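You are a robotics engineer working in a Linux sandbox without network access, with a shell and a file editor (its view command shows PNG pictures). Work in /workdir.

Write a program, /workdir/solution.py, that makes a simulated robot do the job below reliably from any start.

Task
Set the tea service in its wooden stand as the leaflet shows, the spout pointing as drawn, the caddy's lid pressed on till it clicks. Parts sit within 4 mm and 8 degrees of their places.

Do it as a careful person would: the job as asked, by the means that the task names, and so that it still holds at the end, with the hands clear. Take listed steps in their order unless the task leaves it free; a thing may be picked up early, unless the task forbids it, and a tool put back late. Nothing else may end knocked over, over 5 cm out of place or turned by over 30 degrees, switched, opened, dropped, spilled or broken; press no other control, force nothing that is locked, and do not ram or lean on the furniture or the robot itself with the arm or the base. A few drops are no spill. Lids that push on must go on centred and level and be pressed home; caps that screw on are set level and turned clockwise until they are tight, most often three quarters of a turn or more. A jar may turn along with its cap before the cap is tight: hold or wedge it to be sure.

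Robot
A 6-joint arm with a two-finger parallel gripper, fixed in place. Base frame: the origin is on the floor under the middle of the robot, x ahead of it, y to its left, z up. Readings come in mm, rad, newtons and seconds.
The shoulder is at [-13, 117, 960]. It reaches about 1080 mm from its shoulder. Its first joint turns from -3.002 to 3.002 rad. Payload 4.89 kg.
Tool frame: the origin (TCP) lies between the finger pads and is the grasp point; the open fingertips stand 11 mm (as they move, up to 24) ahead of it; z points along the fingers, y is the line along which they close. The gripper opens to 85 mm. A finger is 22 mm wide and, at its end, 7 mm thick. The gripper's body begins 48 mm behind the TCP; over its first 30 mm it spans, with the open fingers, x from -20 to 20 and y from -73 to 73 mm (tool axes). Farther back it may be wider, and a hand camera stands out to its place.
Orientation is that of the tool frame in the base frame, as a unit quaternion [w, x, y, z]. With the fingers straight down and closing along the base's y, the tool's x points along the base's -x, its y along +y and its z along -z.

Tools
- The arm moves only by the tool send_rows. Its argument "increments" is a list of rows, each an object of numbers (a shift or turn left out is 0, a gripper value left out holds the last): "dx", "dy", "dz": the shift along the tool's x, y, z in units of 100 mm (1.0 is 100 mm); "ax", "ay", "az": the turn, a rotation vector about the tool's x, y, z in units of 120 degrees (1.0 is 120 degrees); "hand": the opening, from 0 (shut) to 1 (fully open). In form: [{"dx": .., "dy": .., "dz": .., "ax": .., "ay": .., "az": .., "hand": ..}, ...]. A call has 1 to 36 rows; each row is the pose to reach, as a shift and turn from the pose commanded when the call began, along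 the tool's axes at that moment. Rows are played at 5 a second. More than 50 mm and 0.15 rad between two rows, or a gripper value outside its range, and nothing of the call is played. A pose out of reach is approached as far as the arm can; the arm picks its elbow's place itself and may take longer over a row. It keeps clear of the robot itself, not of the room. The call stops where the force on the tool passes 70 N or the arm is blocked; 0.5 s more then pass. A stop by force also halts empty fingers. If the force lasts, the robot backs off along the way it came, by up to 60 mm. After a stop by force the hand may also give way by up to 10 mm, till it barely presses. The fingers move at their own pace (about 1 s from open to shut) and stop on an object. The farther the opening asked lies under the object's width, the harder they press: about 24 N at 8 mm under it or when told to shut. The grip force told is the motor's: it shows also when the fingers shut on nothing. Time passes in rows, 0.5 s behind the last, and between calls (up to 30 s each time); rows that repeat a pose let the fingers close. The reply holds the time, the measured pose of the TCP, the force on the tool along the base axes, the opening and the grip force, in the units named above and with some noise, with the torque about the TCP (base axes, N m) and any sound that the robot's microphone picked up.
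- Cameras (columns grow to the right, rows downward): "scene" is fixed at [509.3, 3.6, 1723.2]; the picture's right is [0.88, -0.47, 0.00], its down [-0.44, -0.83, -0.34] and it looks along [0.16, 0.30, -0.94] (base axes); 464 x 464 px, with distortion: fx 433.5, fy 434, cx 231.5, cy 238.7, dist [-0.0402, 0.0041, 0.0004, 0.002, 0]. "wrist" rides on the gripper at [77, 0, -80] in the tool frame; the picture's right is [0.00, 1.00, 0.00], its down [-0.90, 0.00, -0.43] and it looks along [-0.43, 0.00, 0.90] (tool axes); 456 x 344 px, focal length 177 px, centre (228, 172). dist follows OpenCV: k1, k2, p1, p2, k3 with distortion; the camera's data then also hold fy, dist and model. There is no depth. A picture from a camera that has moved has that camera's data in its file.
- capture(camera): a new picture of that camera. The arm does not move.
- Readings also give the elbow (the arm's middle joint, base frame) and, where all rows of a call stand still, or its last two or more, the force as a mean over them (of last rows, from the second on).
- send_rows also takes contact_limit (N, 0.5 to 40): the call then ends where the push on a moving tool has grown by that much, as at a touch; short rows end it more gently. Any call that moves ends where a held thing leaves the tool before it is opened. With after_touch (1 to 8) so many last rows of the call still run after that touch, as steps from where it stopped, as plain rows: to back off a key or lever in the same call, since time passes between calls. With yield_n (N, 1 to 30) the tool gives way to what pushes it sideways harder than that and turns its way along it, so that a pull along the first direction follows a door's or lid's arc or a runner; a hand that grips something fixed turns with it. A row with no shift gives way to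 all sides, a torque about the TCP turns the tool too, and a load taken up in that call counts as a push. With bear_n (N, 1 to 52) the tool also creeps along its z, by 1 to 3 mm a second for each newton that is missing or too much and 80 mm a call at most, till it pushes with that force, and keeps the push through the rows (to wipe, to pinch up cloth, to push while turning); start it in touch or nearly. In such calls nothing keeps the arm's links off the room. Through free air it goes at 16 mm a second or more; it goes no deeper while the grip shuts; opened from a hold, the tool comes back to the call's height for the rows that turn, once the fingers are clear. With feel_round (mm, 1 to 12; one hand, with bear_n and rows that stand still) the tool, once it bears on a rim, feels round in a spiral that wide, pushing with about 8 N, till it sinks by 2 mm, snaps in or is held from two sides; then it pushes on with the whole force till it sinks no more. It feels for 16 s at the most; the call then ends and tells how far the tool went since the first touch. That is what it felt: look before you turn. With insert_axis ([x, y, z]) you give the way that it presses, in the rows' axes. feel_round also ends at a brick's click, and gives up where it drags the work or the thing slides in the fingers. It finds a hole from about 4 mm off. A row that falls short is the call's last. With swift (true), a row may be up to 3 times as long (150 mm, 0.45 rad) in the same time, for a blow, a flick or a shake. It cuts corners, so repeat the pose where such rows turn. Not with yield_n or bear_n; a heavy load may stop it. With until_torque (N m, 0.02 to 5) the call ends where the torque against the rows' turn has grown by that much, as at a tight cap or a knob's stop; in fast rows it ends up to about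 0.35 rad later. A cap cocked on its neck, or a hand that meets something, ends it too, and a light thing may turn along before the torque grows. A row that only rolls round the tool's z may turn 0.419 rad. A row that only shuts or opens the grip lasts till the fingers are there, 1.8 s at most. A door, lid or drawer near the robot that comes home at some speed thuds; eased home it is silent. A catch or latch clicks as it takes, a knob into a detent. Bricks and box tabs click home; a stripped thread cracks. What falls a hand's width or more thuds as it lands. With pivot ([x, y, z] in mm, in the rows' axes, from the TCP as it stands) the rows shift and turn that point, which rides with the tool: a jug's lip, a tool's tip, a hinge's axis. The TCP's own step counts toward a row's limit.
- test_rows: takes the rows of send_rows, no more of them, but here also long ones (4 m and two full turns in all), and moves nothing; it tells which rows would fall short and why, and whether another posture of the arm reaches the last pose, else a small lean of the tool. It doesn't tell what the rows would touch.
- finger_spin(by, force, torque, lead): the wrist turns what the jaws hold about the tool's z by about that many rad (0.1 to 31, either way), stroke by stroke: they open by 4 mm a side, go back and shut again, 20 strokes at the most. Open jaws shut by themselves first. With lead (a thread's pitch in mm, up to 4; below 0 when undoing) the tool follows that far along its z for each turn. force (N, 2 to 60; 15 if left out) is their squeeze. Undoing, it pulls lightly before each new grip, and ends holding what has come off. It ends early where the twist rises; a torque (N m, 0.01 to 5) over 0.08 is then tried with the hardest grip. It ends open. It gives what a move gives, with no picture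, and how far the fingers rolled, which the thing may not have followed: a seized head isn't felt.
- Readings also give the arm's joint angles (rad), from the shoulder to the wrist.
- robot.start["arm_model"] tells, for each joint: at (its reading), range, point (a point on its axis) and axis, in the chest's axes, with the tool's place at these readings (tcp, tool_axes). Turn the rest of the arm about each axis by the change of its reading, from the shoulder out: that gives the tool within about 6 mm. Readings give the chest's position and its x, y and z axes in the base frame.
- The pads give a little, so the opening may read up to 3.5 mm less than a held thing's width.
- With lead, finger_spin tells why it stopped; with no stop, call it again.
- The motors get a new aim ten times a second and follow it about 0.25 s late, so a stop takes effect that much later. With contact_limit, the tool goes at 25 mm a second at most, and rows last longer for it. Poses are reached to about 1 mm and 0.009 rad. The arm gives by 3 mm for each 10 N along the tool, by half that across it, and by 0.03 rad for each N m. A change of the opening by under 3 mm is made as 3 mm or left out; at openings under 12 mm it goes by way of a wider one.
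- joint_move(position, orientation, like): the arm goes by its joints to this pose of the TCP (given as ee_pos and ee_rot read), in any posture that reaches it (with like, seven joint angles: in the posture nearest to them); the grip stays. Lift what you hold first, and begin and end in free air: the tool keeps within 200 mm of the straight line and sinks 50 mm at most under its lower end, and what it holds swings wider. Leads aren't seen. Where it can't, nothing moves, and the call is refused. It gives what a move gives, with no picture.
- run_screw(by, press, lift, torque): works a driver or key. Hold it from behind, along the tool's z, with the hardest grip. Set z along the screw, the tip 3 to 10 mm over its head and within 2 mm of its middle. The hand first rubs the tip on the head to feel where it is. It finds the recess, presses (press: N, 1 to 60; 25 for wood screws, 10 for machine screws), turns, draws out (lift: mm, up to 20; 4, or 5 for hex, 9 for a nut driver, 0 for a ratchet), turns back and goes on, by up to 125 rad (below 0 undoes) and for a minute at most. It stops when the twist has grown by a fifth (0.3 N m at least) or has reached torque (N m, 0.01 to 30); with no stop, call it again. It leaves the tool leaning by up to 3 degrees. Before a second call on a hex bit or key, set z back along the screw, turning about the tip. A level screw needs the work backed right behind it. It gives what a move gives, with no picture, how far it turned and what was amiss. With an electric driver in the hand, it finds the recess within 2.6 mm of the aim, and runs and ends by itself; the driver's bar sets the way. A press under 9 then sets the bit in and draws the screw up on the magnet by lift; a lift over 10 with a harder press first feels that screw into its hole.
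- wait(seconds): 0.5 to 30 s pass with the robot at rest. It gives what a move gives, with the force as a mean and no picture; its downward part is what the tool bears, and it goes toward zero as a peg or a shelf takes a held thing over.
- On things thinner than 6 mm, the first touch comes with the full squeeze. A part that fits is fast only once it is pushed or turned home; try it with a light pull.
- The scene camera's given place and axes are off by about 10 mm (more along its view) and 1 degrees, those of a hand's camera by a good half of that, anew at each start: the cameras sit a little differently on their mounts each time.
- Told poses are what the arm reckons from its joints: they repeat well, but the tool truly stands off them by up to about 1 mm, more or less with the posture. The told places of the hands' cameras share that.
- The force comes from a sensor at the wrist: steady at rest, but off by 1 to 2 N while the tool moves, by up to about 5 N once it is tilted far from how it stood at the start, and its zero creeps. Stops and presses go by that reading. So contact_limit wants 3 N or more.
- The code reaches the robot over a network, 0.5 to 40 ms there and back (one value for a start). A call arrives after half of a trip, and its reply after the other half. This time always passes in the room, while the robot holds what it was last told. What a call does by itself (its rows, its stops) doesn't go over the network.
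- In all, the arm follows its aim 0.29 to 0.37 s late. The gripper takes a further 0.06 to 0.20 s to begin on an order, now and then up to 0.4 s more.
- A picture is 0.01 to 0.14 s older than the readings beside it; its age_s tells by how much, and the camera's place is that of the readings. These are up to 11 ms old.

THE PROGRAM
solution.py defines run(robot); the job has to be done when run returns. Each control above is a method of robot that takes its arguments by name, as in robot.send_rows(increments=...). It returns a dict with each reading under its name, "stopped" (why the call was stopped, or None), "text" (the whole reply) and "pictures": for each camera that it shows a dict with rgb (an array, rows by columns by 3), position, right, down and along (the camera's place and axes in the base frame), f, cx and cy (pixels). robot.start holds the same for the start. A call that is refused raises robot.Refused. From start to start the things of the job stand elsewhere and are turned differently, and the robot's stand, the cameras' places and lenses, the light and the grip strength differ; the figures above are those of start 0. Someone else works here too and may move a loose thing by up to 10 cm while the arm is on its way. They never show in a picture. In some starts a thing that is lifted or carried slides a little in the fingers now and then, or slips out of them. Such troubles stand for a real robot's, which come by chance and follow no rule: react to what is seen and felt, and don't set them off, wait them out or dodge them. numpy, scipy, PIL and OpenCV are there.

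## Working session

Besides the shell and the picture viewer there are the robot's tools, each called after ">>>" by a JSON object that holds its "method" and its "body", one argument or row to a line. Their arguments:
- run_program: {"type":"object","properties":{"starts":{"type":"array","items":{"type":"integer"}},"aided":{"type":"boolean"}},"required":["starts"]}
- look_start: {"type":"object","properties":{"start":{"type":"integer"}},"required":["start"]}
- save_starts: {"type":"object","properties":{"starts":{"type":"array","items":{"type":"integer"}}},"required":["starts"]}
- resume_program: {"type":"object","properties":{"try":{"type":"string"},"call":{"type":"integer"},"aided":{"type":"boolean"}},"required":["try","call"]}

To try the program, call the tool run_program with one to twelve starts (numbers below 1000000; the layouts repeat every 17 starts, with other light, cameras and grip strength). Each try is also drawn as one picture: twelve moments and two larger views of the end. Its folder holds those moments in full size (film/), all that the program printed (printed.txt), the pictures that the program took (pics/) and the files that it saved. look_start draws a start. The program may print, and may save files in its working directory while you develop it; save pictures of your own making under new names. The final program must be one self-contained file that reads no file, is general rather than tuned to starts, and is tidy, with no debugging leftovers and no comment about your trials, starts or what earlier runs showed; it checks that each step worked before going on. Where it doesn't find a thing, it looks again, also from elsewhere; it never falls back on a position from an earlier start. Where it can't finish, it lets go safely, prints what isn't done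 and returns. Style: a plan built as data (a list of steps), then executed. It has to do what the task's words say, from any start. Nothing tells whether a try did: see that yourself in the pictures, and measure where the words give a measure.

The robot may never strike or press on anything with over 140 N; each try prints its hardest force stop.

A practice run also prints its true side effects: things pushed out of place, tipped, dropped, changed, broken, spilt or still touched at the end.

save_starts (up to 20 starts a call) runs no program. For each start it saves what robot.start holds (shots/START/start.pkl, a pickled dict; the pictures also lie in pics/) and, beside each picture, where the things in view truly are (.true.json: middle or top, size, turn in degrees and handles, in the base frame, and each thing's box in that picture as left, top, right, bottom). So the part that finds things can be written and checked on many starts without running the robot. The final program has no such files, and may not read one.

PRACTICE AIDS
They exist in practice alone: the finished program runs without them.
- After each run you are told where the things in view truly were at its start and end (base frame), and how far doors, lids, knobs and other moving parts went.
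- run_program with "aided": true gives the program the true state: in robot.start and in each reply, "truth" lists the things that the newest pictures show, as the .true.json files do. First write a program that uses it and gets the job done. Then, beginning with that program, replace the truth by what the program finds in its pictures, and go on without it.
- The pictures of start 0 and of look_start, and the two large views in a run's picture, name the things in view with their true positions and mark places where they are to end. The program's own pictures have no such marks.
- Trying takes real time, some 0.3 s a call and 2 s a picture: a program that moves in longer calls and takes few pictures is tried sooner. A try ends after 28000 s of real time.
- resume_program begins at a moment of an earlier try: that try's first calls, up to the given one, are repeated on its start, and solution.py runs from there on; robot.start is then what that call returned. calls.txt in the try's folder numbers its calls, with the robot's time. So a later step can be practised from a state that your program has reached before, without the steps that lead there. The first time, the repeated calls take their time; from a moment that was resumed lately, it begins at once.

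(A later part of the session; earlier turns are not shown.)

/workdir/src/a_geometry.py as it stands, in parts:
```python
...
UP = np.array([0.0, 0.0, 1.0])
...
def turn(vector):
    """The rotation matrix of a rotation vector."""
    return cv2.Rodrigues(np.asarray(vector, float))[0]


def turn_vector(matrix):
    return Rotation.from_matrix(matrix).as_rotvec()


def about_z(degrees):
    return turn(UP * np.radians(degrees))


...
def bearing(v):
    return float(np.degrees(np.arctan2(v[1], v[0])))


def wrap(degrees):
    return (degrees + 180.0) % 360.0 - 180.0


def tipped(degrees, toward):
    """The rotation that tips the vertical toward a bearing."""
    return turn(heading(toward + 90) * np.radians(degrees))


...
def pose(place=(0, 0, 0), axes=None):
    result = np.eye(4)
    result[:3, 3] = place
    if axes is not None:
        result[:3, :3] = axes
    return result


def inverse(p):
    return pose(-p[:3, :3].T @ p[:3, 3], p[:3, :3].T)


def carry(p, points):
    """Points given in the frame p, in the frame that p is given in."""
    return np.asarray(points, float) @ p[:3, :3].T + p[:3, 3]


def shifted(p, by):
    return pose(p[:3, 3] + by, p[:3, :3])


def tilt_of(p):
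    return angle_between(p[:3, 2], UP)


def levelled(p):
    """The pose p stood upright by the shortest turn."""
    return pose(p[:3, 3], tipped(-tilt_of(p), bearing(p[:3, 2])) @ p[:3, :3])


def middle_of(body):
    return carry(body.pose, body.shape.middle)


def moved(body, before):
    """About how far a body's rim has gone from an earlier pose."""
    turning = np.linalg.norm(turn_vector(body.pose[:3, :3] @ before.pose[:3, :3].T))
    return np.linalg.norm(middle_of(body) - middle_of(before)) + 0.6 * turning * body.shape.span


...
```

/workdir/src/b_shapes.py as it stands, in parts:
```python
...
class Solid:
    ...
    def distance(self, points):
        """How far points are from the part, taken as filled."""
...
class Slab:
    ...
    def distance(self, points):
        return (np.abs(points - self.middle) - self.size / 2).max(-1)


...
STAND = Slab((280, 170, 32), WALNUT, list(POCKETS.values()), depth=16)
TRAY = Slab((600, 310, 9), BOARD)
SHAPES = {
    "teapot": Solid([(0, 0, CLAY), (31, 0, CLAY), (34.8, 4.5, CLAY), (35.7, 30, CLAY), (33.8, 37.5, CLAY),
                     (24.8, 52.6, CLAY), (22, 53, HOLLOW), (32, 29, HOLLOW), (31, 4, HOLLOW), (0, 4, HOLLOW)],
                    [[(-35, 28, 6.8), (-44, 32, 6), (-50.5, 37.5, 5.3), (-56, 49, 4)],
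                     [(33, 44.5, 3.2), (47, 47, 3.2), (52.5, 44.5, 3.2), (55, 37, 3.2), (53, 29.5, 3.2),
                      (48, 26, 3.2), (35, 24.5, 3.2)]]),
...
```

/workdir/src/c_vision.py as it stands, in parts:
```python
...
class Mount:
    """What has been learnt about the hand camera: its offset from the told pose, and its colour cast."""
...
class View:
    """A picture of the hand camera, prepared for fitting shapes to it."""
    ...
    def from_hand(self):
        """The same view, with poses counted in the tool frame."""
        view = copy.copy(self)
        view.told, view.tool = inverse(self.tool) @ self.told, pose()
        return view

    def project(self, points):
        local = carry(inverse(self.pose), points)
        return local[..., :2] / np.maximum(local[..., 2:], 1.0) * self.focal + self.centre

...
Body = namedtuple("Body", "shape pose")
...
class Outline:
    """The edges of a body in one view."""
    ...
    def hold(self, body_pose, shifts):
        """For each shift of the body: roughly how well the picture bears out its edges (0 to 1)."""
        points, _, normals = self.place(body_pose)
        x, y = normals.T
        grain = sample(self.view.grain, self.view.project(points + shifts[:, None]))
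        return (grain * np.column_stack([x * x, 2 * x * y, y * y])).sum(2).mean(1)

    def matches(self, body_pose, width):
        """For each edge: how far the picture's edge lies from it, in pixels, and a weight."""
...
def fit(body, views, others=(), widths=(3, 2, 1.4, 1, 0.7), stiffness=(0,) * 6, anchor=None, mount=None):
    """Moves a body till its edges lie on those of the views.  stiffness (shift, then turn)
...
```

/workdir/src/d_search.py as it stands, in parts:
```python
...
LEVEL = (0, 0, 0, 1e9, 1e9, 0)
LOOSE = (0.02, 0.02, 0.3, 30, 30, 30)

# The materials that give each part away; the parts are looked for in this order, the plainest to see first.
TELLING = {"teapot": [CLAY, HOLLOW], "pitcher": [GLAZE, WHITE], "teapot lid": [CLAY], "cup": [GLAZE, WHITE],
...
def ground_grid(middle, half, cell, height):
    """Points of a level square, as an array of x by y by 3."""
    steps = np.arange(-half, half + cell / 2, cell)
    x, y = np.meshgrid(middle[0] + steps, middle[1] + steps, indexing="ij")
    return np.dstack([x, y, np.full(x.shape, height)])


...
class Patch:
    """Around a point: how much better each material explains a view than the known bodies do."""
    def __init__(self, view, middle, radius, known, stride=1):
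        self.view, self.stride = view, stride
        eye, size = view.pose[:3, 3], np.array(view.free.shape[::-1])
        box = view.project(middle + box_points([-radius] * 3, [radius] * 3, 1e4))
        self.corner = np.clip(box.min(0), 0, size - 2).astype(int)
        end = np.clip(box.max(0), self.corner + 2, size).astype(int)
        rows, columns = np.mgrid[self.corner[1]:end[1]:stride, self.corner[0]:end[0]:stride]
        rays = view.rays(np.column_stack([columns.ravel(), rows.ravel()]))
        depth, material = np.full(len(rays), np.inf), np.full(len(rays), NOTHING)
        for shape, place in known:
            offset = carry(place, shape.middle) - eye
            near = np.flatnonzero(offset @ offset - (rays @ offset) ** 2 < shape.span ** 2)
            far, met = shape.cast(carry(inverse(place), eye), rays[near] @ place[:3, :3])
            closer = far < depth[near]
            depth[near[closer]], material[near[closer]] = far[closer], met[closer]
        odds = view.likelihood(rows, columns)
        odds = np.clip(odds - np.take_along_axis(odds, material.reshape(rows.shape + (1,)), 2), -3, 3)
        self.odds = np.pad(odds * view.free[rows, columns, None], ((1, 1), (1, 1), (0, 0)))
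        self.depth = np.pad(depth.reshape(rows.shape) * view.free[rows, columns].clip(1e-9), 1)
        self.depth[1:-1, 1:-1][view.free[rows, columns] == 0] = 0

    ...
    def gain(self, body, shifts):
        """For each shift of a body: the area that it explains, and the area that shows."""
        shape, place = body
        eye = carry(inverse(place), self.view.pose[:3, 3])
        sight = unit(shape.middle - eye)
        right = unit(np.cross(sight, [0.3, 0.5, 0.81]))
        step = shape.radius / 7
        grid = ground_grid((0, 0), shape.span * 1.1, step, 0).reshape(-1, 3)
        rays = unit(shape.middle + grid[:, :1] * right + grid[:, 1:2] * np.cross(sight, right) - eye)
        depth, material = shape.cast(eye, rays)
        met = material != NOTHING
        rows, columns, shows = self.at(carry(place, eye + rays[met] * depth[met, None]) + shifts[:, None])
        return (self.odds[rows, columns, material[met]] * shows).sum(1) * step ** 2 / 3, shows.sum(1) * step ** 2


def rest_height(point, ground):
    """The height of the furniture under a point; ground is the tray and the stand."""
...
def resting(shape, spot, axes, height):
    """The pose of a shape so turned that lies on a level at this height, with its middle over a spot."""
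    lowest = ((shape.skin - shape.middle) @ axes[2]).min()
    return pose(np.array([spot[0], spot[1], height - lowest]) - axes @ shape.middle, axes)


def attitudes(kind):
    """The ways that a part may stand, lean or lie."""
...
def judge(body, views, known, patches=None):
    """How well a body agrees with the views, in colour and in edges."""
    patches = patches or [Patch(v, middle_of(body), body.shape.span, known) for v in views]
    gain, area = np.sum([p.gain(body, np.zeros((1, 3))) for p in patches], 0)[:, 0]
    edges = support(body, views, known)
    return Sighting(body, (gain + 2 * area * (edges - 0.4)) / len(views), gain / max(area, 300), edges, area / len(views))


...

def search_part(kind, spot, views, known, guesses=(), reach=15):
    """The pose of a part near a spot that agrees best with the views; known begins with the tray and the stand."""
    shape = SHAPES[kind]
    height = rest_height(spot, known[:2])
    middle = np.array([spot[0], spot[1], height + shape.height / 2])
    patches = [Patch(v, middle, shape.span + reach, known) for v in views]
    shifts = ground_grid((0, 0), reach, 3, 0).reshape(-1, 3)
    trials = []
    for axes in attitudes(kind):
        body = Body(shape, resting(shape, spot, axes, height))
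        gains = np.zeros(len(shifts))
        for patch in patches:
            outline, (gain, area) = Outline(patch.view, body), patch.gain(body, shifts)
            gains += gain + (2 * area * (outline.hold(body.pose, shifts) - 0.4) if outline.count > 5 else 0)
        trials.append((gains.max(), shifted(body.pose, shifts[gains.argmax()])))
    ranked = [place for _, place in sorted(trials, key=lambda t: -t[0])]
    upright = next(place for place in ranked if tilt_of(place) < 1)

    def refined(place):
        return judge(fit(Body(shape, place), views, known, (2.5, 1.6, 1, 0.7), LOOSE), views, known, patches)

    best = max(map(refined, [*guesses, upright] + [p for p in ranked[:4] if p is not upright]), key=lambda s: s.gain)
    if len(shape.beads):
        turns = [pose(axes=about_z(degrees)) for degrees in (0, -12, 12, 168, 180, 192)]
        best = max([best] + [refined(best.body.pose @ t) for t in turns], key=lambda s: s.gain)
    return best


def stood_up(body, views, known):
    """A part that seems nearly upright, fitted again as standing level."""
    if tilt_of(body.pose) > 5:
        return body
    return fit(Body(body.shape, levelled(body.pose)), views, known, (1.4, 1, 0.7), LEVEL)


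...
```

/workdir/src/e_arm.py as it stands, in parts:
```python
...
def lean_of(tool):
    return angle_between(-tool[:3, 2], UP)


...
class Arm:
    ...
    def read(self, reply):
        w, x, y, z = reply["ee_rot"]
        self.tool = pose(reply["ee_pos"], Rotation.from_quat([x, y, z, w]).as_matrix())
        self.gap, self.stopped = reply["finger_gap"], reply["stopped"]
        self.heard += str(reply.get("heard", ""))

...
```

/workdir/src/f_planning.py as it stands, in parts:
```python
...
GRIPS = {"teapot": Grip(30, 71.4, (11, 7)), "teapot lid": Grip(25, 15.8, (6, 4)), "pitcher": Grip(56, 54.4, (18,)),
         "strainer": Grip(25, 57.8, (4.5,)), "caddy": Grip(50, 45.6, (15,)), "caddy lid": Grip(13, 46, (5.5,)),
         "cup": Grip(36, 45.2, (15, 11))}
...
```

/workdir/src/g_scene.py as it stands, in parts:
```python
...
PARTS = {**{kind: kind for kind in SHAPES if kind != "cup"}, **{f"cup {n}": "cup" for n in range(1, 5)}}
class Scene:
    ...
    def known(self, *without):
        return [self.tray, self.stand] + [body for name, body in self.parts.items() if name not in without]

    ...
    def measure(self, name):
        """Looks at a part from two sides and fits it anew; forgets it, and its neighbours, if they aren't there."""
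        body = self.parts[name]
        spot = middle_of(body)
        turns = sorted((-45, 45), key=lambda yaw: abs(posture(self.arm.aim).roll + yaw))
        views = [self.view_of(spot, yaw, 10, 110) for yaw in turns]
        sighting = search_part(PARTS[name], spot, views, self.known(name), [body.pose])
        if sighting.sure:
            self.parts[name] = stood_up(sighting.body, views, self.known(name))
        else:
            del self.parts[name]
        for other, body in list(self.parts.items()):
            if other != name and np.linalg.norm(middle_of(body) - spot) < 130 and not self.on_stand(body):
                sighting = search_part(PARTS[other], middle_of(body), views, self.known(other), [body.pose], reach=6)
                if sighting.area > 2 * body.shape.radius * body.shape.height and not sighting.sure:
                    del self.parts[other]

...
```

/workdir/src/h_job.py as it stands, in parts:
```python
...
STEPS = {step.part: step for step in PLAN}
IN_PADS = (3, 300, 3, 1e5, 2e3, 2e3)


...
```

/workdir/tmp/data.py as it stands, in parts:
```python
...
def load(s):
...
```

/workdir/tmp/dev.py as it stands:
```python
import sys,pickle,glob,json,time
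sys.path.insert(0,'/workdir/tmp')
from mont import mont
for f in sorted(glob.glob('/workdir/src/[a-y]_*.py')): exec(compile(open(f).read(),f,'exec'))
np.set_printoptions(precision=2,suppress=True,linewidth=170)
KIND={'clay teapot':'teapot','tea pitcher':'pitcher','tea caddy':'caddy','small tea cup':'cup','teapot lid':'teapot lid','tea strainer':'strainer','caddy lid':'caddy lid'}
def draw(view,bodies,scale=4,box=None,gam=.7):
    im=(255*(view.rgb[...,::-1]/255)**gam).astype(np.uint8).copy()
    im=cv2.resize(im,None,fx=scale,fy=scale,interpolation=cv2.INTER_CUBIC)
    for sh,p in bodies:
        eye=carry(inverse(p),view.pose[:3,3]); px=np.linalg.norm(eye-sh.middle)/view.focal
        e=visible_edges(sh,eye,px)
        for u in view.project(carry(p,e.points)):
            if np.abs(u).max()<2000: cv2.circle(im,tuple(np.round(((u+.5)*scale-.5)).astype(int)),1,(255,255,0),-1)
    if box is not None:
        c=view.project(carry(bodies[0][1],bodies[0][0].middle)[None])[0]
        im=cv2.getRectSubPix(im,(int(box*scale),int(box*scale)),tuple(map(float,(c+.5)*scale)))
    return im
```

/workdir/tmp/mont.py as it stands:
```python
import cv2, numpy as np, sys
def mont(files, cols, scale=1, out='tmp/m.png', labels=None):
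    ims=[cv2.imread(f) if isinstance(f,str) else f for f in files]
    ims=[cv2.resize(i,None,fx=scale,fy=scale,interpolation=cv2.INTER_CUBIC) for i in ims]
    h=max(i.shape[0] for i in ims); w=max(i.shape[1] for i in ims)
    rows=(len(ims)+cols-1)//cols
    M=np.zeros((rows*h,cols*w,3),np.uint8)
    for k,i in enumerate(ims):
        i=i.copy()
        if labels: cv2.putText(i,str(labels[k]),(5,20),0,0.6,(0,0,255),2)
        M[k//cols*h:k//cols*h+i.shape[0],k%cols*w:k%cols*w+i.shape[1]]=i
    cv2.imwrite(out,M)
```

```bash
cd /workdir && python - <<'EOF'
p='/workdir/src/d_search.py'; s=open(p).read()
s=s.replace("""        eye, size = view.pose[:3, 3], np.array(view.free.shape[::-1])
""","""        eye, size = view.pose[:3, 3], np.array(view.free.shape[::-1])
        self.distance = np.linalg.norm(middle - eye)
""")
s=s.replace("""        step = shape.radius / 7
""","""        step = shape.radius / (7 if len(shifts) > 1 else 16)
""")
s=s.replace("""        return (self.odds[rows, columns, material[met]] * shows).sum(1) * step ** 2 / 3, shows.sum(1) * step ** 2
""","""        cell = (step * self.distance / np.linalg.norm(middle_of(body) + shifts - self.view.pose[:3, 3], axis=1)) ** 2
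        return (self.odds[rows, columns, material[met]] * shows).sum(1) * cell / 3, shows.sum(1) * cell
""")
old=s[s.index("def search_part("):s.index("def stood_up(")]
new='''def ranked(trials, shifts, patches):
    """The trial bodies, each at its best shift, the likeliest first."""
    scored = []
    for body in trials:
        gains = np.zeros(len(shifts))
        for patch in patches:
            outline, (gain, area) = Outline(patch.view, body), patch.gain(body, shifts)
            gains += gain + (2 * area * (outline.hold(body.pose, shifts) - 0.4) if outline.count > 5 else 0)
        scored.append((gains.max(), Body(body.shape, shifted(body.pose, shifts[gains.argmax()]))))
    return [body for _, body in sorted(scored, key=lambda item: -item[0])]


def sinking(body, tray):
    """How deep a body would reach into the tray or the table."""
    skin = carry(inverse(tray.pose) @ body.pose, body.shape.skin)
    return -min(TRAY.distance(skin).min(), skin[:, 2].min() + TRAY.size[2], 0)


def search_part(kind, spot, views, known, guesses=(), reach=15):
    """The pose of a part near a spot that agrees best with the views; known begins with the tray and the stand."""
    shape = SHAPES[kind]
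    height = rest_height(spot, known[:2])
    middle = np.array([spot[0], spot[1], height + shape.height / 2])
    patches = [Patch(v, middle, shape.span + reach, known) for v in views]
    trials = ranked([Body(shape, resting(shape, spot, axes, height)) for axes in attitudes(kind)],
                    ground_grid((0, 0), reach, 3, 0).reshape(-1, 3), patches)
    upright = next(body for body in trials if tilt_of(body.pose) < 1)

    def refined(body):
        return judge(fit(body, views, known, (2.5, 1.6, 1, 0.7), LOOSE), views, known, patches)

    def merit(sighting):
        return sighting.gain - 0.06 * sighting.area * max(0.0, sinking(sighting.body, known[0]) - 2)

    best = max(map(refined, [*guesses, upright] + [body for body in trials[:4] if body is not upright]), key=merit)
    if len(shape.beads):
        turns = [best.body.pose @ pose(axes=about_z(degrees)) for degrees in (0, -12, 12, 168, 180, 192)]
        best = max([best] + [refined(Body(shape, place)) for place in turns], key=merit)
    return best


def search_hold(before, pivot, view, known):
    """The pose of a held part, which may have slid and swung between the pads; all in the tool frame."""
    patches = [Patch(view, middle_of(before), before.shape.span + 15, known)]
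    swung = [Body(before.shape, pose(pivot, turn([0, swing, 0])) @ shifted(before.pose, -pivot))
             for swing in np.linspace(-0.42, 0.42, 13)]
    trials = ranked(swung, ground_grid((0, 0), 14, 1.4, 0).reshape(-1, 3)[:, [0, 2, 1]], patches)
    sightings = [judge(fit(body, [view], known, (1.6, 1.2, 1, 0.7, 0.7), IN_PADS), [view], known, patches)
                 for body in [before] + trials[:5]]
    return max(sightings, key=lambda s: s.gain - 0.004 * s.area * moved(s.body, before))


'''
s=s.replace(old,new).replace("LOOSE = (0.02, 0.02, 0.3, 30, 30, 30)\n","LOOSE = (0.02, 0.02, 0.3, 30, 30, 30)\nIN_PADS = (1, 300, 1, 1e5, 5e2, 2e3)\n")
open(p,'w').write(s)
p='/workdir/src/h_job.py'; s=open(p).read()
s=s.replace("IN_PADS = (3, 300, 3, 1e5, 2e3, 2e3)\n","")
open(p,'w').write(s)
p='/workdir/src/g_scene.py'; s=open(p).read()
s=s.replace("self.known(name), [body.pose])","self.known(name), [body])").replace("self.known(other), [body.pose], reach","self.known(other), [body], reach")
open(p,'w').write(s)
EOF
cat > tmp/hd.py <<'EOF'
exec(open('/workdir/tmp/dev.py').read())
def truepose(kind,t,toward=0):
    R=tipped(t['tilt'],toward)@about_z(t['yaw'])
    return pose(np.array(t['centre'])-R@SHAPES[kind].middle,R)
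def sets(pat='*'):
    for f in sorted(glob.glob(f'/workdir/tmp/cache/h_{pat}.pkl')):
        D=pickle.load(open(f,'rb')); m=Mount(); m.error,m.cast=D['error'],D['cast']; D['m']=m
        D['ground']=[Body(TRAY,D['tray']),Body(STAND,D['stand'])]; yield D
def vw(D,s): return View(s['pic'],D['m'],s['tool'],s['gap'])
def others(D,truth,t): return D['ground']+[Body(SHAPES[KIND[u['name']]],truepose(KIND[u['name']],u)) for u in truth if u['name'] in KIND and u['centre']!=t['centre'] and u['tilt']<3]
def held(D,h):
    t=min([t for t in h['truth'] if t['name'] in KIND],key=lambda t:np.linalg.norm(t['centre']-h['tool'][:3,3])); return t,KIND[t['name']]
EOF
cat > tmp/g6.py <<'EOF'
exec(open('/workdir/tmp/hd.py').read())
part=int(sys.argv[1]); rng=np.random.default_rng(part); R=[]
for i,D in enumerate(sets()):
    if i%2!=part: continue
    for h in D['hand']:
        t,kind=held(D,h); I=inverse(h['tool']); v=vw(D,h).from_hand()
        K=[Body(s,I@p) for s,p in others(D,h['truth'],t)]
        true=Body(SHAPES[kind],I@truepose(kind,dict(t,tilt=0))); piv=carry(true.pose,UP*GRIPS[kind].level)
        d=np.array([rng.uniform(-6,6),0,rng.uniform(-10,10)]); a=rng.uniform(-.25,.25)*(t['tilt']<3)
        before=Body(true.shape,pose(piv+d,turn([0,a,0]))@shifted(true.pose,-piv))
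        t0=time.time(); s=search_hold(before,piv+d,v,K)
        e=middle_of(s.body)-middle_of(true); tl=np.degrees(turn_vector(s.body.pose[:3,:3]@true.pose[:3,:3].T))
        R.append((kind,*e,tl[1] if t['tilt']<2 else np.sign(tl[1])*(abs(tl[1])-t['tilt']),s.colour,s.edges,time.time()-t0))
        if np.linalg.norm(e)>2.8 or abs(R[-1][4])>3.5 or not s.sure: print(D['d'],h['n'],kind,e,tl,'true tilt',t['tilt'],'lean %.0f c%.2f e%.2f'%(lean_of(h['tool']),s.colour,s.edges),flush=True)
pickle.dump(R,open(f'tmp/r{part}.pkl','wb'))
EOF
cat > tmp/g6s.py <<'EOF'
import pickle,numpy as np
np.set_printoptions(precision=2,suppress=True)
R=sum((pickle.load(open(f'tmp/r{i}.pkl','rb')) for i in (0,1)),[])
for k in sorted({r[0] for r in R}):
    a=np.array([r[1:] for r in R if r[0]==k]); print(k,len(a),'med',np.median(a,0),'sd',a.std(0)[:4],'min',a.min(0)[4:6])
EOF
export OMP_NUM_THREADS=1 OPENBLAS_NUM_THREADS=1
python tmp/g6.py 0 > tmp/o1.txt 2>&1 & python tmp/g6.py 1; wait; cat tmp/o1.txt; python tmp/g6s.py
```

```text
009_start2 50 teapot lid [ 2.58 -0.    6.62] [  0.03 -22.76   0.12] true tilt 0 lean 0 c0.30 e0.74
009_start4 31 teapot [ 0.2   0.02 -0.47] [-0.11  6.33  1.  ] true tilt 1 lean 36 c0.80 e0.72
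009_start4 50 teapot lid [18.65 -0.05  5.36] [ 0.1  14.65 -0.41] true tilt 0 lean 0 c0.15 e0.51
009_start4 201 cup [ 0.52 -0.   -2.88] [0.03 0.1  0.  ] true tilt 0 lean 0 c0.78 e0.81
010_start11 32 teapot [ 2.4   0.01 -2.07] [-0.06 -0.52  0.56] true tilt 0 lean 0 c0.63 e0.73
010_start11 34 teapot [ 2.06 -0.25 -1.37] [-0.3   0.09 -0.54] true tilt 1 lean 0 c0.63 e0.53
010_start11 243 cup [-0.14 -0.04 -8.36] [ -0.76 -22.83  -3.01] true tilt 1 lean 36 c0.97 e0.78
010_start15 142 caddy lid [-5.21 -0.01  8.02] [ -0.01 -28.06  -0.04] true tilt 0 lean 0 c0.85 e0.72
010_start5 33 teapot [ 1.72  0.1  -3.18] [ 0.17 -0.2   0.48] true tilt 1 lean 1 c0.70 e0.72
010_start5 128 caddy lid [-1.65  0.04  2.51] [ 0.01 -3.18  0.02] true tilt 0 lean 1 c0.92 e0.80
010_start5 198 cup [ 1.86  0.04 -3.02] [ 0.16 -3.56  2.5 ] true tilt 1 lean 48 c0.97 e0.78
010_start7 31 teapot [ 1.7  -0.03 -2.42] [-0.15  0.39  1.55] true tilt 0 lean 12 c0.81 e0.68
010_start7 221 cup [ 1.7   0.   -2.44] [-0.06  0.67  0.03] true tilt 2 lean 0 c0.82 e0.71
010_start7 255 cup [ 1.95 -0.06 -4.06] [ 0.05  4.47 -0.2 ] true tilt 7 lean 0 c0.81 e0.69
010_start7 293 cup [ 1.74 -0.   -2.66] [ 0.08  0.21 -0.01] true tilt 0 lean 0 c0.87 e0.74
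010_start7 308 cup [ 2.86 -0.01 -4.28] [-0.04  8.56  0.16] true tilt 9 lean 1 c0.86 e0.68
010_start7 329 cup [ 2.24 -0.01 -3.78] [-0.07  0.06  0.01] true tilt 2 lean 0 c0.92 e0.69
010_start7 331 cup [ 1.5  -0.01 -2.46] [-0.09  0.12  0.01] true tilt 1 lean 0 c0.93 e0.65
010_start7 371 cup [ 3.1  -0.04 -5.76] [ 0.14 12.43 -0.72] true tilt 7 lean 1 c0.82 e0.68
010_start9 32 teapot [ 1.56 -0.03 -2.44] [ 0.   -0.35  0.26] true tilt 0 lean 0 c0.65 e0.80
010_start9 215 cup [ 1.24 -0.03 -0.13] [ 0.12  4.23 -0.45] true tilt 9 lean 0 c0.75 e0.67
010_start9 219 cup [ 1.19 -0.05 -3.07] [ 0.14 12.45 -0.74] true tilt 9 lean 0 c0.71 e0.67
009_start3 31 teapot [ 0.03 -0.1   0.7 ] [ 0.1   7.13 -0.84] true tilt 1 lean 36 c0.81 e0.67
010_start10 155 caddy lid [ 2.04 -0.   -1.45] [-0.04  4.11  0.11] true tilt 0 lean 1 c0.91 e0.83
010_start14 171 pitcher [ 2.85 -0.01 -0.62] [-0.01  3.84 -0.91] true tilt 0 lean 24 c0.78 e0.76
010_start14 261 cup [ 5.55 -0.01 -0.43] [ 0.05 17.61 -0.54] true tilt 2 lean 48 c0.92 e0.80
010_start16 50 teapot lid [ 0.92 -0.03 -0.92] [ 0.04  6.27 -0.27] true tilt 0 lean 12 c0.50 e0.68
010_start16 159 cup [ 1.78 -0.   -4.84] [-0.04 -7.62 -0.48] true tilt 1 lean 48 c0.99 e0.78
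010_start6 156 caddy lid [ 2.06 -0.01 -2.53] [-0.    4.29  0.01] true tilt 0 lean 0 c0.90 e0.83
010_start8 50 teapot lid [1.58 0.03 1.1 ] [-0.02 -5.97 -0.08] true tilt 0 lean 0 c0.43 e0.79
caddy 16 med [ 0.21 -0.01 -0.54 -0.01  0.33  0.79  0.31] sd [0.45 0.07 0.53 0.33] min [0.18 0.67]
caddy lid 16 med [ 0.64 -0.   -0.08 -0.24  0.91  0.82  0.2 ] sd [1.72 0.02 2.32 7.22] min [0.85 0.72]
cup 75 med [ 0.81 -0.01 -1.13 -0.13  0.82  0.78  0.25] sd [0.95 0.04 1.55 3.55] min [0.67 0.65]
pitcher 16 med [ 0.79 -0.01 -0.6   0.54  0.74  0.79  0.3 ] sd [0.84 0.05 0.65 0.85] min [0.62 0.7 ]
strainer 17 med [ 0.82 -0.04 -1.    0.04  0.26  0.74  0.31] sd [0.57 0.06 0.86 0.62] min [0.13 0.63]
teapot 19 med [ 1.02 -0.01 -1.37  0.09  0.78  0.72  0.38] sd [0.71 0.07 0.98 2.41] min [0.54 0.53]
teapot lid 14 med [ 0.78 -0.01  0.68 -0.73  0.42  0.8   0.2 ] sd [4.69 0.02 2.12 7.59] min [0.15 0.51]
```

```bash
cd /workdir && cat > tmp/g7.py <<'EOF'
exec(open('/workdir/tmp/hd.py').read())
# gathers every local optimum of the in-hand fit, with its scores, for tuning the choice
part=int(sys.argv[1]); rng=np.random.default_rng(part); R=[]
for i,D in enumerate(sets()):
    if i%2!=part: continue
    for h in D['hand']:
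        t,kind=held(D,h); I=inverse(h['tool']); v=vw(D,h).from_hand()
        K=[Body(s,I@p) for s,p in others(D,h['truth'],t)]
        true=Body(SHAPES[kind],I@truepose(kind,dict(t,tilt=0))); piv=carry(true.pose,UP*GRIPS[kind].level)
        if t['tilt']>2:
            true=Body(true.shape,pose(middle_of(true),turn([0,np.radians(t['tilt']),0]))@shifted(true.pose,-middle_of(true)))
        d=np.array([rng.uniform(-1,1),0,rng.uniform(-1,1)])
        patches=[Patch(v,middle_of(true),true.shape.span+15,K)]
        swung=[Body(true.shape,pose(piv+d,turn([0,a,0]))@shifted(true.pose,-piv)) for a in np.linspace(-.42,.42,13)+rng.uniform(-.035,.035)]
        trials=ranked(swung,ground_grid((0,0),14,1.4,0).reshape(-1,3)[:,[0,2,1]],patches)
        C=[]
        for j,b in enumerate([Body(true.shape,shifted(true.pose,d))]+trials):
            b=fit(b,[v],K,(1.6,1.2,1,.7,.7),IN_PADS); s=judge(b,[v],K,patches); o=Outline(v,b,K)
            if o.count<6: continue
            _,_,off,w=o.matches(b.pose,.7); _,_,off2,w2=o.matches(b.pose,.4)
            C.append(dict(j=j,e=middle_of(b)-middle_of(true),a=np.degrees(turn_vector(b.pose[:3,:3]@true.pose[:3,:3].T))[1],gain=s.gain,colour=s.colour,edges=s.edges,area=s.area,count=o.count,tight=w2.mean(),rms=np.sqrt((w*off**2).sum()/w.sum())))
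        R.append(dict(d=D['d'],n=h['n'],kind=kind,tilt=t['tilt'],lean=lean_of(h['tool']),C=C))
pickle.dump(R,open(f'tmp/r{part}.pkl','wb'))
EOF
cat > tmp/g7s.py <<'EOF'
import pickle,numpy as np
np.set_printoptions(precision=1,suppress=True)
R=sum((pickle.load(open(f'tmp/r{i}.pkl','rb')) for i in (0,1)),[])
bad=lambda c: np.linalg.norm(c['e']-[.7,0,-.9])>2.5 or abs(c['a'])>4
print('from truth bad',[(r['d'],r['n'],r['kind'],r['C'][0]['e'],round(r['C'][0]['a'])) for r in R if bad(r['C'][0])])
for name,f in dict(gain=lambda c:c['gain'],edges=lambda c:c['edges'],ce=lambda c:c['colour']+2*c['edges'],ce5=lambda c:c['colour']+5*c['edges'],tight=lambda c:c['tight'],ct=lambda c:c['colour']+4*c['tight'],tot=lambda c:c['count']*(c['edges']-.4),tot6=lambda c:c['count']*(c['edges']-.6),tt=lambda c:c['count']*(c['tight']-.4)).items():
    print(name,[sum(bad(max([c for c in r['C'] if 0<c['j']<=k],key=f)) for r in R) for k in (3,5,8,13)],'with truth',sum(bad(max(r['C'],key=f)) for r in R),len(R))
EOF
export OMP_NUM_THREADS=1 OPENBLAS_NUM_THREADS=1
python tmp/g7.py 0 > tmp/o1.txt 2>&1 & python tmp/g7.py 1; wait; cat tmp/o1.txt; python tmp/g7s.py
```

```text
from truth bad [('010_start8', 50, 'teapot lid', array([1.8, 0. , 0.5]), -5)]
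gain [np.int64(30), np.int64(25), np.int64(24), np.int64(27)] with truth 24 173
edges [np.int64(31), np.int64(28), np.int64(27), np.int64(30)] with truth 25 173
ce [np.int64(30), np.int64(29), np.int64(25), np.int64(27)] with truth 19 173
ce5 [np.int64(30), np.int64(27), np.int64(23), np.int64(25)] with truth 21 173
tight [np.int64(35), np.int64(34), np.int64(33), np.int64(38)] with truth 33 173
ct [np.int64(32), np.int64(33), np.int64(30), np.int64(31)] with truth 25 173
tot [np.int64(30), np.int64(32), np.int64(36), np.int64(39)] with truth 36 173
tot6 [np.int64(30), np.int64(32), np.int64(32), np.int64(35)] with truth 31 173
tt [np.int64(37), np.int64(42), np.int64(40), np.int64(45)] with truth 41 173
```

```bash
cd /workdir && cat >> tmp/g7s.py <<'EOF'
f=lambda c:c['colour']+2*c['edges']
for r in R:
    b=max(r['C'],key=f); t=r['C'][0]
    if bad(b): print(r['d'][4:],r['n'],r['kind'],'lean %.0f'%r['lean'],'tilt',r['tilt'],'| true',t['e'][[0,2]],'%.0f c%.2f e%.2f n%d'%(t['a'],t['colour'],t['edges'],t['count']),'| best',b['e'][[0,2]],'%.0f c%.2f e%.2f n%d'%(b['a'],b['colour'],b['edges'],b['count']))
EOF
python tmp/g7s.py | tail -n +11
```

```text
start3 31 teapot lean 36 tilt 1 | true [ 0.2 -0.2] -0 c0.77 e0.65 n188 | best [0.  0.7] 7 c0.81 e0.67 n160
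start12 151 caddy lid lean 1 tilt 0 | true [0.5 1.1] -0 c0.90 e0.81 n65 | best [-0.3  2.1] -1 c0.91 e0.81 n68
start14 171 pitcher lean 24 tilt 0 | true [-1.5  0.1] -3 c0.82 e0.74 n148 | best [-3.1  0.3] -5 c0.81 e0.79 n149
start14 261 cup lean 48 tilt 2 | true [ 0.7 -1.3] 2 c0.92 e0.81 n90 | best [3.8 0.1] 14 c0.93 e0.81 n90
start16 50 teapot lid lean 12 tilt 0 | true [ 0.4 -0.9] 2 c0.51 e0.63 n51 | best [-1.3 -0. ] -10 c0.49 e0.69 n52
start16 159 cup lean 48 tilt 1 | true [ 0.8 -0.3] 1 c1.00 e0.78 n86 | best [8.1 0.8] 25 c0.99 e0.79 n132
start6 156 caddy lid lean 0 tilt 0 | true [ 1.1 -1.3] 3 c0.89 e0.82 n68 | best [ 1.9 -2.4] 4 c0.91 e0.84 n69
start8 50 teapot lid lean 0 tilt 0 | true [1.8 0.5] -5 c0.43 e0.79 n52 | best [1.8 0.5] -5 c0.43 e0.79 n52
start2 50 teapot lid lean 0 tilt 0 | true [ 0.1 -0.1] -0 c0.32 e0.80 n49 | best [-0.6  1.2] -4 c0.33 e0.80 n49
start4 31 teapot lean 36 tilt 1 | true [ 0.3 -0.6] 1 c0.78 e0.71 n156 | best [ 0.2 -0.7] 6 c0.80 e0.74 n114
start11 243 cup lean 36 tilt 1 | true [ 0.8 -1.1] -1 c0.98 e0.76 n89 | best [-0.5 -2.9] -10 c0.98 e0.78 n87
start13 50 teapot lid lean 1 tilt 0 | true [-0.2  1. ] 0 c0.31 e0.74 n51 | best [0.4 1.4] 9 c0.30 e0.76 n50
start5 33 teapot lean 1 tilt 1 | true [ 1.7 -3.1] -0 c0.70 e0.72 n143 | best [ 1.8 -3.3] -0 c0.70 e0.72 n142
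start5 198 cup lean 48 tilt 1 | true [ 1.3 -0.9] -0 c0.98 e0.77 n90 | best [ 2.  -3.1] -4 c0.97 e0.78 n134
start7 189 caddy lid lean 0 tilt 0 | true [-0.6  0.1] -1 c0.85 e0.77 n68 | best [ 1.  -2.3] 4 c0.85 e0.78 n70
start7 255 cup lean 0 tilt 7 | true [ 0.6 -1.2] -2 c0.82 e0.68 n116 | best [ 1.9 -4. ] -2 c0.81 e0.70 n113
start7 257 cup lean 9 tilt 3 | true [-0.7 -0.5] -3 c0.87 e0.70 n121 | best [-0.1 -2.2] -5 c0.84 e0.73 n115
start9 219 cup lean 0 tilt 9 | true [ 0.4 -0.7] -1 c0.77 e0.61 n119 | best [ 1.4 -3.5] 3 c0.71 e0.67 n131
start9 248 cup lean 26 tilt 1 | true [-0.2  1.1] -0 c0.96 e0.77 n124 | best [-0.5  1.5] -0 c0.97 e0.78 n125
```

```bash
cd /workdir && for f in runs/009*/printed.txt runs/010*/printed.txt; do awk -v f=$f '/ measure / {for(i=1;i<=NF;i++){if($i=="tilt")a=$(i+1); if($i=="truetilt")b=$(i+1)}; d=a-b; if((d>3.5||d<-3.5)&&a<150) print substr(f,6,11), $0}' $f; done | cut -c1-170
```

```text
009_start4/ #171 t332 measure cup 1 True at [614.7 441.6 780.7] tilt 4 c0.90 e0.77 err [-0.3 -0.4  1.7] truetilt 0 SEAT [-0.  -0.3  1. ] yaw 0
010_start10 #117 t236 measure caddy False at [765.5 123.  779.8] tilt 25 c-0.76 e0.23 err [-4.5 49.   4.8] truetilt 0 
010_start11 #59 t129 measure teapot lid False at [500.1 188.8 769.6] tilt 60 c-0.97 e0.20 err [-56.9  84.8  11.6] truetilt 0 
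010_start12 #56 t123 measure teapot lid False at [584.3 303.1 755.8] tilt 22 c0.89 e0.47 err [ 5.3 -3.9 -2.2] truetilt 0 
010_start13 #58 t132 measure teapot lid True at [803.3 139.  820.3] tilt 4 c0.28 e0.75 err [ 0.3 -0.   0.3] truetilt 0 SEAT [-0.6 -0.3 -0.8] yaw -0
010_start14 #269 t467 measure cup 1 True at [654.2 432.2 779.4] tilt 4 c0.91 e0.76 err [ 0.2 -0.8  0.4] truetilt 0 SEAT [-0.8 -0.5  0.4] yaw 0
010_start15 #74 t173 measure teapot lid True at [845.8 400.8 820.5] tilt 4 c0.25 e0.68 err [ 0.8 -0.2  0.5] truetilt 0 SEAT [ 0.3  0.2 -0.7] yaw 0
010_start15 #179 t358 measure cup 1 False at [739.6 566.6 762.8] tilt 85 c-0.40 e0.35 err [-6.4 35.6 -0.2] truetilt 0 
010_start7/ #229 t420 measure cup 1 True at [722.  387.9 778.7] tilt 4 c0.94 e0.64 err [-1.  -0.1 -0.3] truetilt 0 SEAT [-0.7 -1.2 -0.8] yaw 0
010_start7/ #248 t458 measure cup 2 True at [724.7 317.3 778.6] tilt 7 c0.92 e0.66 err [-0.3 -2.7 -0.4] truetilt 0 SEAT [ 3.5  1.4 -0.6] yaw 0
010_start7/ #265 t489 measure cup 2 True at [724.9 318.9 778.4] tilt 5 c0.95 e0.68 err [-1.1 -2.1 -0.6] truetilt 0 SEAT [ 1.5  1.2 -1. ] yaw 0
010_start7/ #282 t514 measure cup 1 True at [722.1 386.2 779.9] tilt 7 c0.93 e0.62 err [-0.9 -1.8  0.9] truetilt 0 SEAT [1.9 0.9 0.6] yaw 0
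010_start7/ #301 t551 measure cup 3 True at [728.7 251.4 781.7] tilt 8 c0.93 e0.68 err [1.7 0.4 2.7] truetilt 0 SEAT [-1.   4.8  2.5] yaw 0
010_start7/ #339 t620 measure cup 4 True at [728.7 183.7 780.5] tilt 6 c0.95 e0.64 err [-0.3 -1.3  1.5] truetilt 0 SEAT [-0.3  2.6  1.2] yaw 0
010_start7/ #364 t659 measure cup 4 True at [729.7 183.4 780. ] tilt 6 c0.96 e0.62 err [ 0.7 -1.6  1. ] truetilt 0 SEAT [0.2 3.6 0.7] yaw 0
010_start7/ #379 t688 measure cup 4 True at [726.7 183.6 781.4] tilt 4 c0.95 e0.67 err [-0.3 -1.4  2.4] truetilt 0 SEAT [-0.4 -1.5  2. ] yaw 0
010_start7/ #459 t790 measure cup 1 True at [722.1 386.8 778.6] tilt 5 c0.93 e0.65 err [-0.9 -1.2 -0.4] truetilt 0 SEAT [ 0.8  0.6 -0.7] yaw 0
010_start8/ #182 t355 measure cup 2 False at [588.7 553.1 763. ] tilt 85 c-0.53 e0.33 err [ 4.7 36.1 -0. ] truetilt 0 
010_start9/ #189 t390 measure cup 2 True at [846.9 174.3 779.4] tilt 5 c0.92 e0.69 err [-0.1  0.3  0.4] truetilt 0 SEAT [-0.8 -0.4  0.8] yaw -0
010_start9/ #208 t435 measure cup 3 True at [851.7 244.2 778.9] tilt 9 c0.94 e0.66 err [ 0.7  0.2 -0.1] truetilt 0 SEAT [ 1.2 -4.1  0.5] yaw -0
010_start9/ #256 t542 measure cup 4 True at [854.6 312.1 777.7] tilt 5 c0.93 e0.67 err [-0.4  1.1 -1.3] truetilt 0 SEAT [ 3.   0.2 -0.8] yaw -0
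```

```bash
cd /workdir && cat > tmp/g8.py <<'EOF'
exec(open('/workdir/tmp/hd.py').read())
rows=[]
for pat,n in (('010_start7',301),('010_start9',208),('010_start5',None)):
    D=next(sets(pat)); m=[m for m in D['meas'] if m['n']==n or n is None][-1]; vs=[vw(D,s) for s in m['shots']]
    T=m['shots'][1]['truth']; aim=carry(vs[1].tool,[13,0,110]); t=min([t for t in T if 'cup' in t['name']],key=lambda t:np.linalg.norm(t['centre']-aim))
    true=Body(SHAPES['cup'],truepose('cup',t)); K=others(D,T,t)
    s=search_part('cup',middle_of(true),vs,K,[true]); lv=judge(fit(true,vs,K,(1.4,1,.7),LEVEL),vs,K)
    print(tilt_of(s.body.pose),np.array(s[1:]),np.array(lv[1:]),middle_of(lv.body)-t['centre'])
    rows.append(np.hstack([im for v in vs for im in (draw(v,[lv.body],7,54,.7),cv2.getRectSubPix(draw(v,[],7),(378,378),tuple(map(float,(v.project(middle_of(lv.body)[None])[0]+.5)*7))))]))
cv2.imwrite('tmp/v.png',np.vstack(rows))
EOF
OMP_NUM_THREADS=1 python tmp/g8.py
```

```text
1.9578500367056006 [3068.19    0.94    0.67 2060.3 ] [3018.02    0.94    0.67 2039.02] [-0.63 -0.75  2.29]
8.67231524614773 [2914.74    0.94    0.66 1985.76] [2962.02    0.93    0.67 2023.92] [-0.79  0.2   0.51]
1.1063209045997213 [3472.45    0.95    0.78 2032.49] [3443.29    0.95    0.78 2020.9 ] [0.64 0.43 0.66]
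```

View /workdir/tmp/v.png

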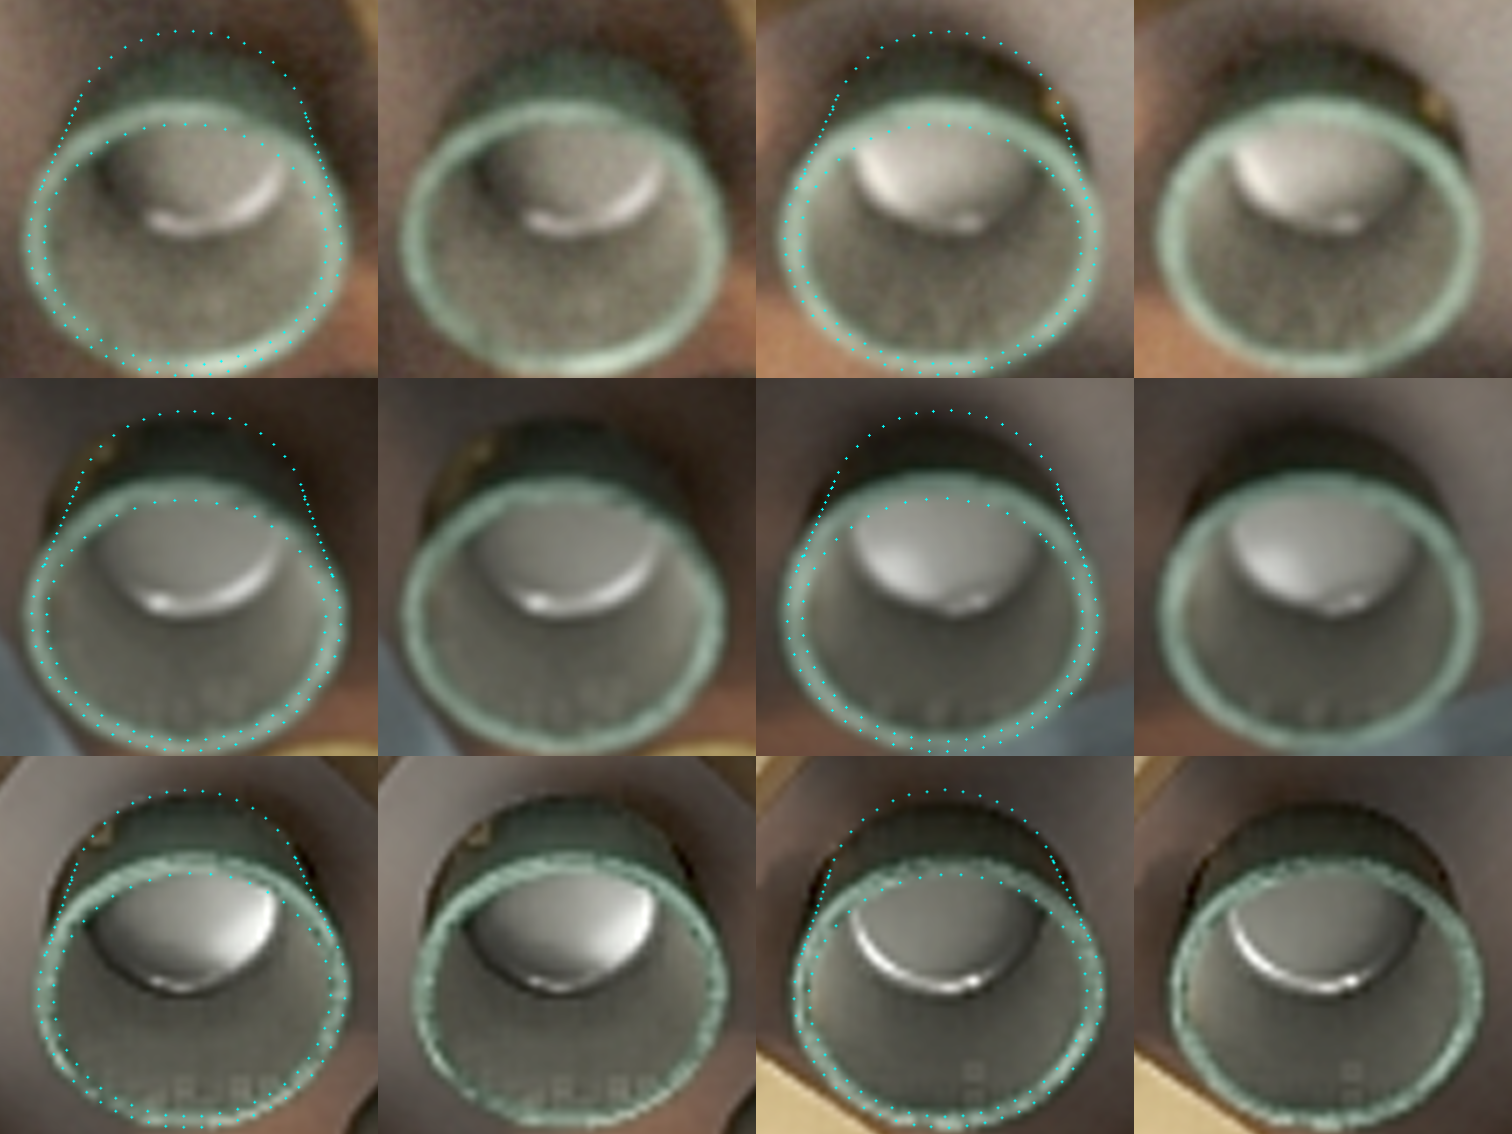

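```bash
cd /workdir && cat > tmp/g9.py <<'EOF'
exec(open('/workdir/tmp/hd.py').read())
part=int(sys.argv[1]); only=sys.argv[2].split(',') if len(sys.argv)>2 else None; R=[]
for i,D in enumerate(sets()):
    if i%2!=part: continue
    seen=set()
    for m in D['meas']:
        kind=PARTS[m['name']]
        if only and kind not in only: continue
        T=m['shots'][1]['truth']; aim=carry(m['shots'][1]['tool'],[13,0,110]); C=[t for t in T if KIND.get(t['name'])==kind]
        if not C: continue
        t=min(C,key=lambda t:np.linalg.norm(t['centre']-aim))
        if np.linalg.norm((t['centre']-aim)[:2])>22 or t not in m['shots'][0]['truth'] and not any(u['centre']==t['centre'] for u in m['shots'][0]['truth']) or tuple(t['centre']) in seen: continue
        seen.add(tuple(t['centre'])); vs=[vw(D,s) for s in m['shots']]; K=others(D,T,t)
        G=[Body(SHAPES[kind],truepose(kind,t))] if t['tilt']<3 else []
        s=search_part(kind,np.array(t['centre']),vs,K,G)
        lv=judge(fit(Body(s.body.shape,levelled(s.body.pose)),vs,K,(1.4,1,.7),LEVEL),vs,K)
        y=lambda b: wrap(bearing(b.pose[:3,0])-t['yaw'])*(kind=='teapot')
        R.append(dict(d=D['d'],n=m['n'],kind=kind,tt=t['tilt'],seated=t['centre'][2]>777.5,tilt=tilt_of(s.body.pose),e=middle_of(s.body)-t['centre'],c=s.colour,ed=s.edges,le=middle_of(lv.body)-t['centre'],lc=lv.colour,led=lv.edges,y=y(s.body),ly=y(lv.body)))
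pickle.dump(R,open(f'tmp/r{part}.pkl','wb'))
EOF
cat > tmp/g9s.py <<'EOF'
import pickle,numpy as np
np.set_printoptions(precision=2,suppress=True)
R=sum((pickle.load(open(f'tmp/r{i}.pkl','rb')) for i in (0,1)),[])
m=lambda r:r['c']+2*r['ed']-r['lc']-2*r['led']
for k in sorted({r['kind'] for r in R}):
  for seated in (0,1):
    Q=[r for r in R if r['kind']==k and r['seated']==seated and r['tt']<3]
    if not Q: continue
    e=np.array([r['le'] for r in Q]); t=np.array([r['tilt'] for r in Q])
    print('%-10s seated %d n%2d tilt rms %.1f max %.1f | level xy max %.1f z %.1f..%.1f | margin max %.2f | edges min %.2f med %.2f c min %.2f yaw %.1f'%(k,seated,len(Q),np.sqrt((t**2).mean()),t.max(),np.hypot(e[:,0],e[:,1]).max(),e[:,2].min(),e[:,2].max(),max(map(m,Q)),min(r['led'] for r in Q),np.median([r['led'] for r in Q]),min(r['lc'] for r in Q),max(abs(r['ly']) for r in Q)))
for r in R:
    if r['tt']>=3: print(r['d'][4:],r['n'],r['kind'],r['tt'],'%.0f'%r['tilt'],r['e'],'c%.2f e%.2f margin %.2f'%(r['c'],r['ed'],m(r)))
EOF
export OMP_NUM_THREADS=1 OPENBLAS_NUM_THREADS=1
python tmp/g9.py 0 > tmp/o1.txt 2>&1 & python tmp/g9.py 1; wait; cat tmp/o1.txt; python tmp/g9s.py
```

```text
caddy      seated 0 n17 tilt rms 0.3 max 0.5 | level xy max 1.1 z -1.1..0.7 | margin max 0.01 | edges min 0.63 med 0.80 c min 0.38 yaw 0.0
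caddy      seated 1 n16 tilt rms 1.0 max 1.8 | level xy max 1.2 z -0.7..1.3 | margin max 0.04 | edges min 0.67 med 0.77 c min 0.34 yaw 0.0
caddy lid  seated 0 n15 tilt rms 1.7 max 3.3 | level xy max 1.5 z -1.0..0.7 | margin max 0.03 | edges min 0.69 med 0.78 c min 0.83 yaw 0.0
caddy lid  seated 1 n32 tilt rms 1.6 max 3.3 | level xy max 1.5 z -1.8..1.4 | margin max 0.05 | edges min 0.69 med 0.79 c min 0.70 yaw 0.0
cup        seated 0 n53 tilt rms 0.9 max 3.2 | level xy max 1.4 z -2.4..1.8 | margin max 0.04 | edges min 0.63 med 0.74 c min 0.73 yaw 0.0
cup        seated 1 n68 tilt rms 2.3 max 8.7 | level xy max 3.0 z -2.3..2.7 | margin max 0.16 | edges min 0.59 med 0.77 c min 0.88 yaw 0.0
pitcher    seated 0 n13 tilt rms 0.8 max 1.1 | level xy max 1.1 z -0.6..1.2 | margin max 0.02 | edges min 0.68 med 0.74 c min 0.82 yaw 0.0
pitcher    seated 1 n16 tilt rms 1.0 max 1.5 | level xy max 1.2 z -0.6..1.7 | margin max 0.03 | edges min 0.71 med 0.79 c min 0.84 yaw 0.0
strainer   seated 0 n15 tilt rms 0.9 max 1.1 | level xy max 1.3 z 0.1..2.3 | margin max 0.01 | edges min 0.67 med 0.73 c min 0.30 yaw 0.0
strainer   seated 1 n16 tilt rms 1.1 max 1.5 | level xy max 1.4 z -0.8..1.2 | margin max 0.03 | edges min 0.69 med 0.76 c min 0.22 yaw 0.0
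teapot     seated 0 n13 tilt rms 0.8 max 1.2 | level xy max 1.6 z -1.5..0.3 | margin max 0.02 | edges min 0.71 med 0.75 c min 0.75 yaw 1.0
teapot     seated 1 n16 tilt rms 0.9 max 1.3 | level xy max 1.5 z 0.2..2.5 | margin max 0.02 | edges min 0.66 med 0.75 c min 0.63 yaw 0.7
teapot lid seated 0 n16 tilt rms 2.2 max 3.0 | level xy max 1.4 z -1.0..1.1 | margin max 0.03 | edges min 0.73 med 0.77 c min 0.96 yaw 0.0
teapot lid seated 1 n14 tilt rms 2.7 max 4.2 | level xy max 1.0 z -0.1..1.9 | margin max 0.04 | edges min 0.66 med 0.72 c min 0.22 yaw 0.0
start3 24 teapot 18 17 [-0.25 -0.41  0.88] c0.87 e0.77 margin 0.80
start3 119 caddy lid 24 25 [ 0.13 -0.05  0.43] c0.90 e0.80 margin 0.29
start10 62 pitcher 17 17 [-0.51  0.07  0.48] c0.84 e0.78 margin 1.12
start10 113 cup 28 28 [ 0.04 -0.08  1.04] c0.78 e0.76 margin 1.60
start12 176 cup 86 85 [-1.12 -0.11  0.12] c0.87 e0.79 margin 2.23
start14 24 teapot 15 15 [-0.08 -0.47  0.42] c0.88 e0.78 margin 0.81
start14 94 teapot lid 19 19 [-0.24 -0.19 -0.77] c0.99 e0.80 margin 0.63
start14 164 pitcher 20 20 [-0.   -0.66 -0.18] c0.78 e0.72 margin 1.53
start14 254 cup 86 85 [-1.14 -1.09  0.54] c0.88 e0.79 margin 2.32
start14 336 teapot 14 15 [-1.25 -1.35  0.6 ] c0.89 e0.79 margin 0.82
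start14 406 teapot lid 18 18 [ 0.53  0.04 -1.24] c0.99 e0.81 margin 0.56
start16 152 cup 86 86 [-0.17 -0.47  0.79] c0.95 e0.77 margin 2.32
start16 209 cup 85 84 [-0.28 -0.16  1.1 ] c0.91 e0.78 margin 2.47
start8 150 cup 21 21 [-0.88  0.33 -0.4 ] c0.73 e0.75 margin 0.78
start2 176 cup 87 86 [-0.05  0.33  1.06] c0.82 e0.81 margin 2.21
start4 24 teapot 18 18 [-0.63 -0.24  1.87] c0.89 e0.76 margin 0.83
start11 236 cup 27 27 [-1.12  0.63  0.22] c0.76 e0.71 margin 1.51
start13 81 strainer 55 55 [ 0.09 -0.82  0.4 ] c0.10 e0.72 margin 1.20
start13 152 cup 25 24 [ 0.02 -0.02 -0.38] c0.71 e0.78 margin 1.51
start15 229 cup 22 23 [ 0.85 -0.23  0.34] c0.45 e0.77 margin 1.19
start5 64 pitcher 18 19 [ 0.67  0.63 -0.44] c0.73 e0.77 margin 1.54
start5 191 cup 86 85 [0.5  0.49 0.66] c0.84 e0.80 margin 2.40
start7 43 teapot lid 19 18 [ 0.2  -0.58 -0.07] c0.96 e0.78 margin 0.54
start7 214 cup 22 23 [-0.27 -1.6  -0.1 ] c0.81 e0.62 margin 1.19
start9 193 cup 87 86 [-0.64 -0.3   0.69] c0.88 e0.77 margin 2.34
```

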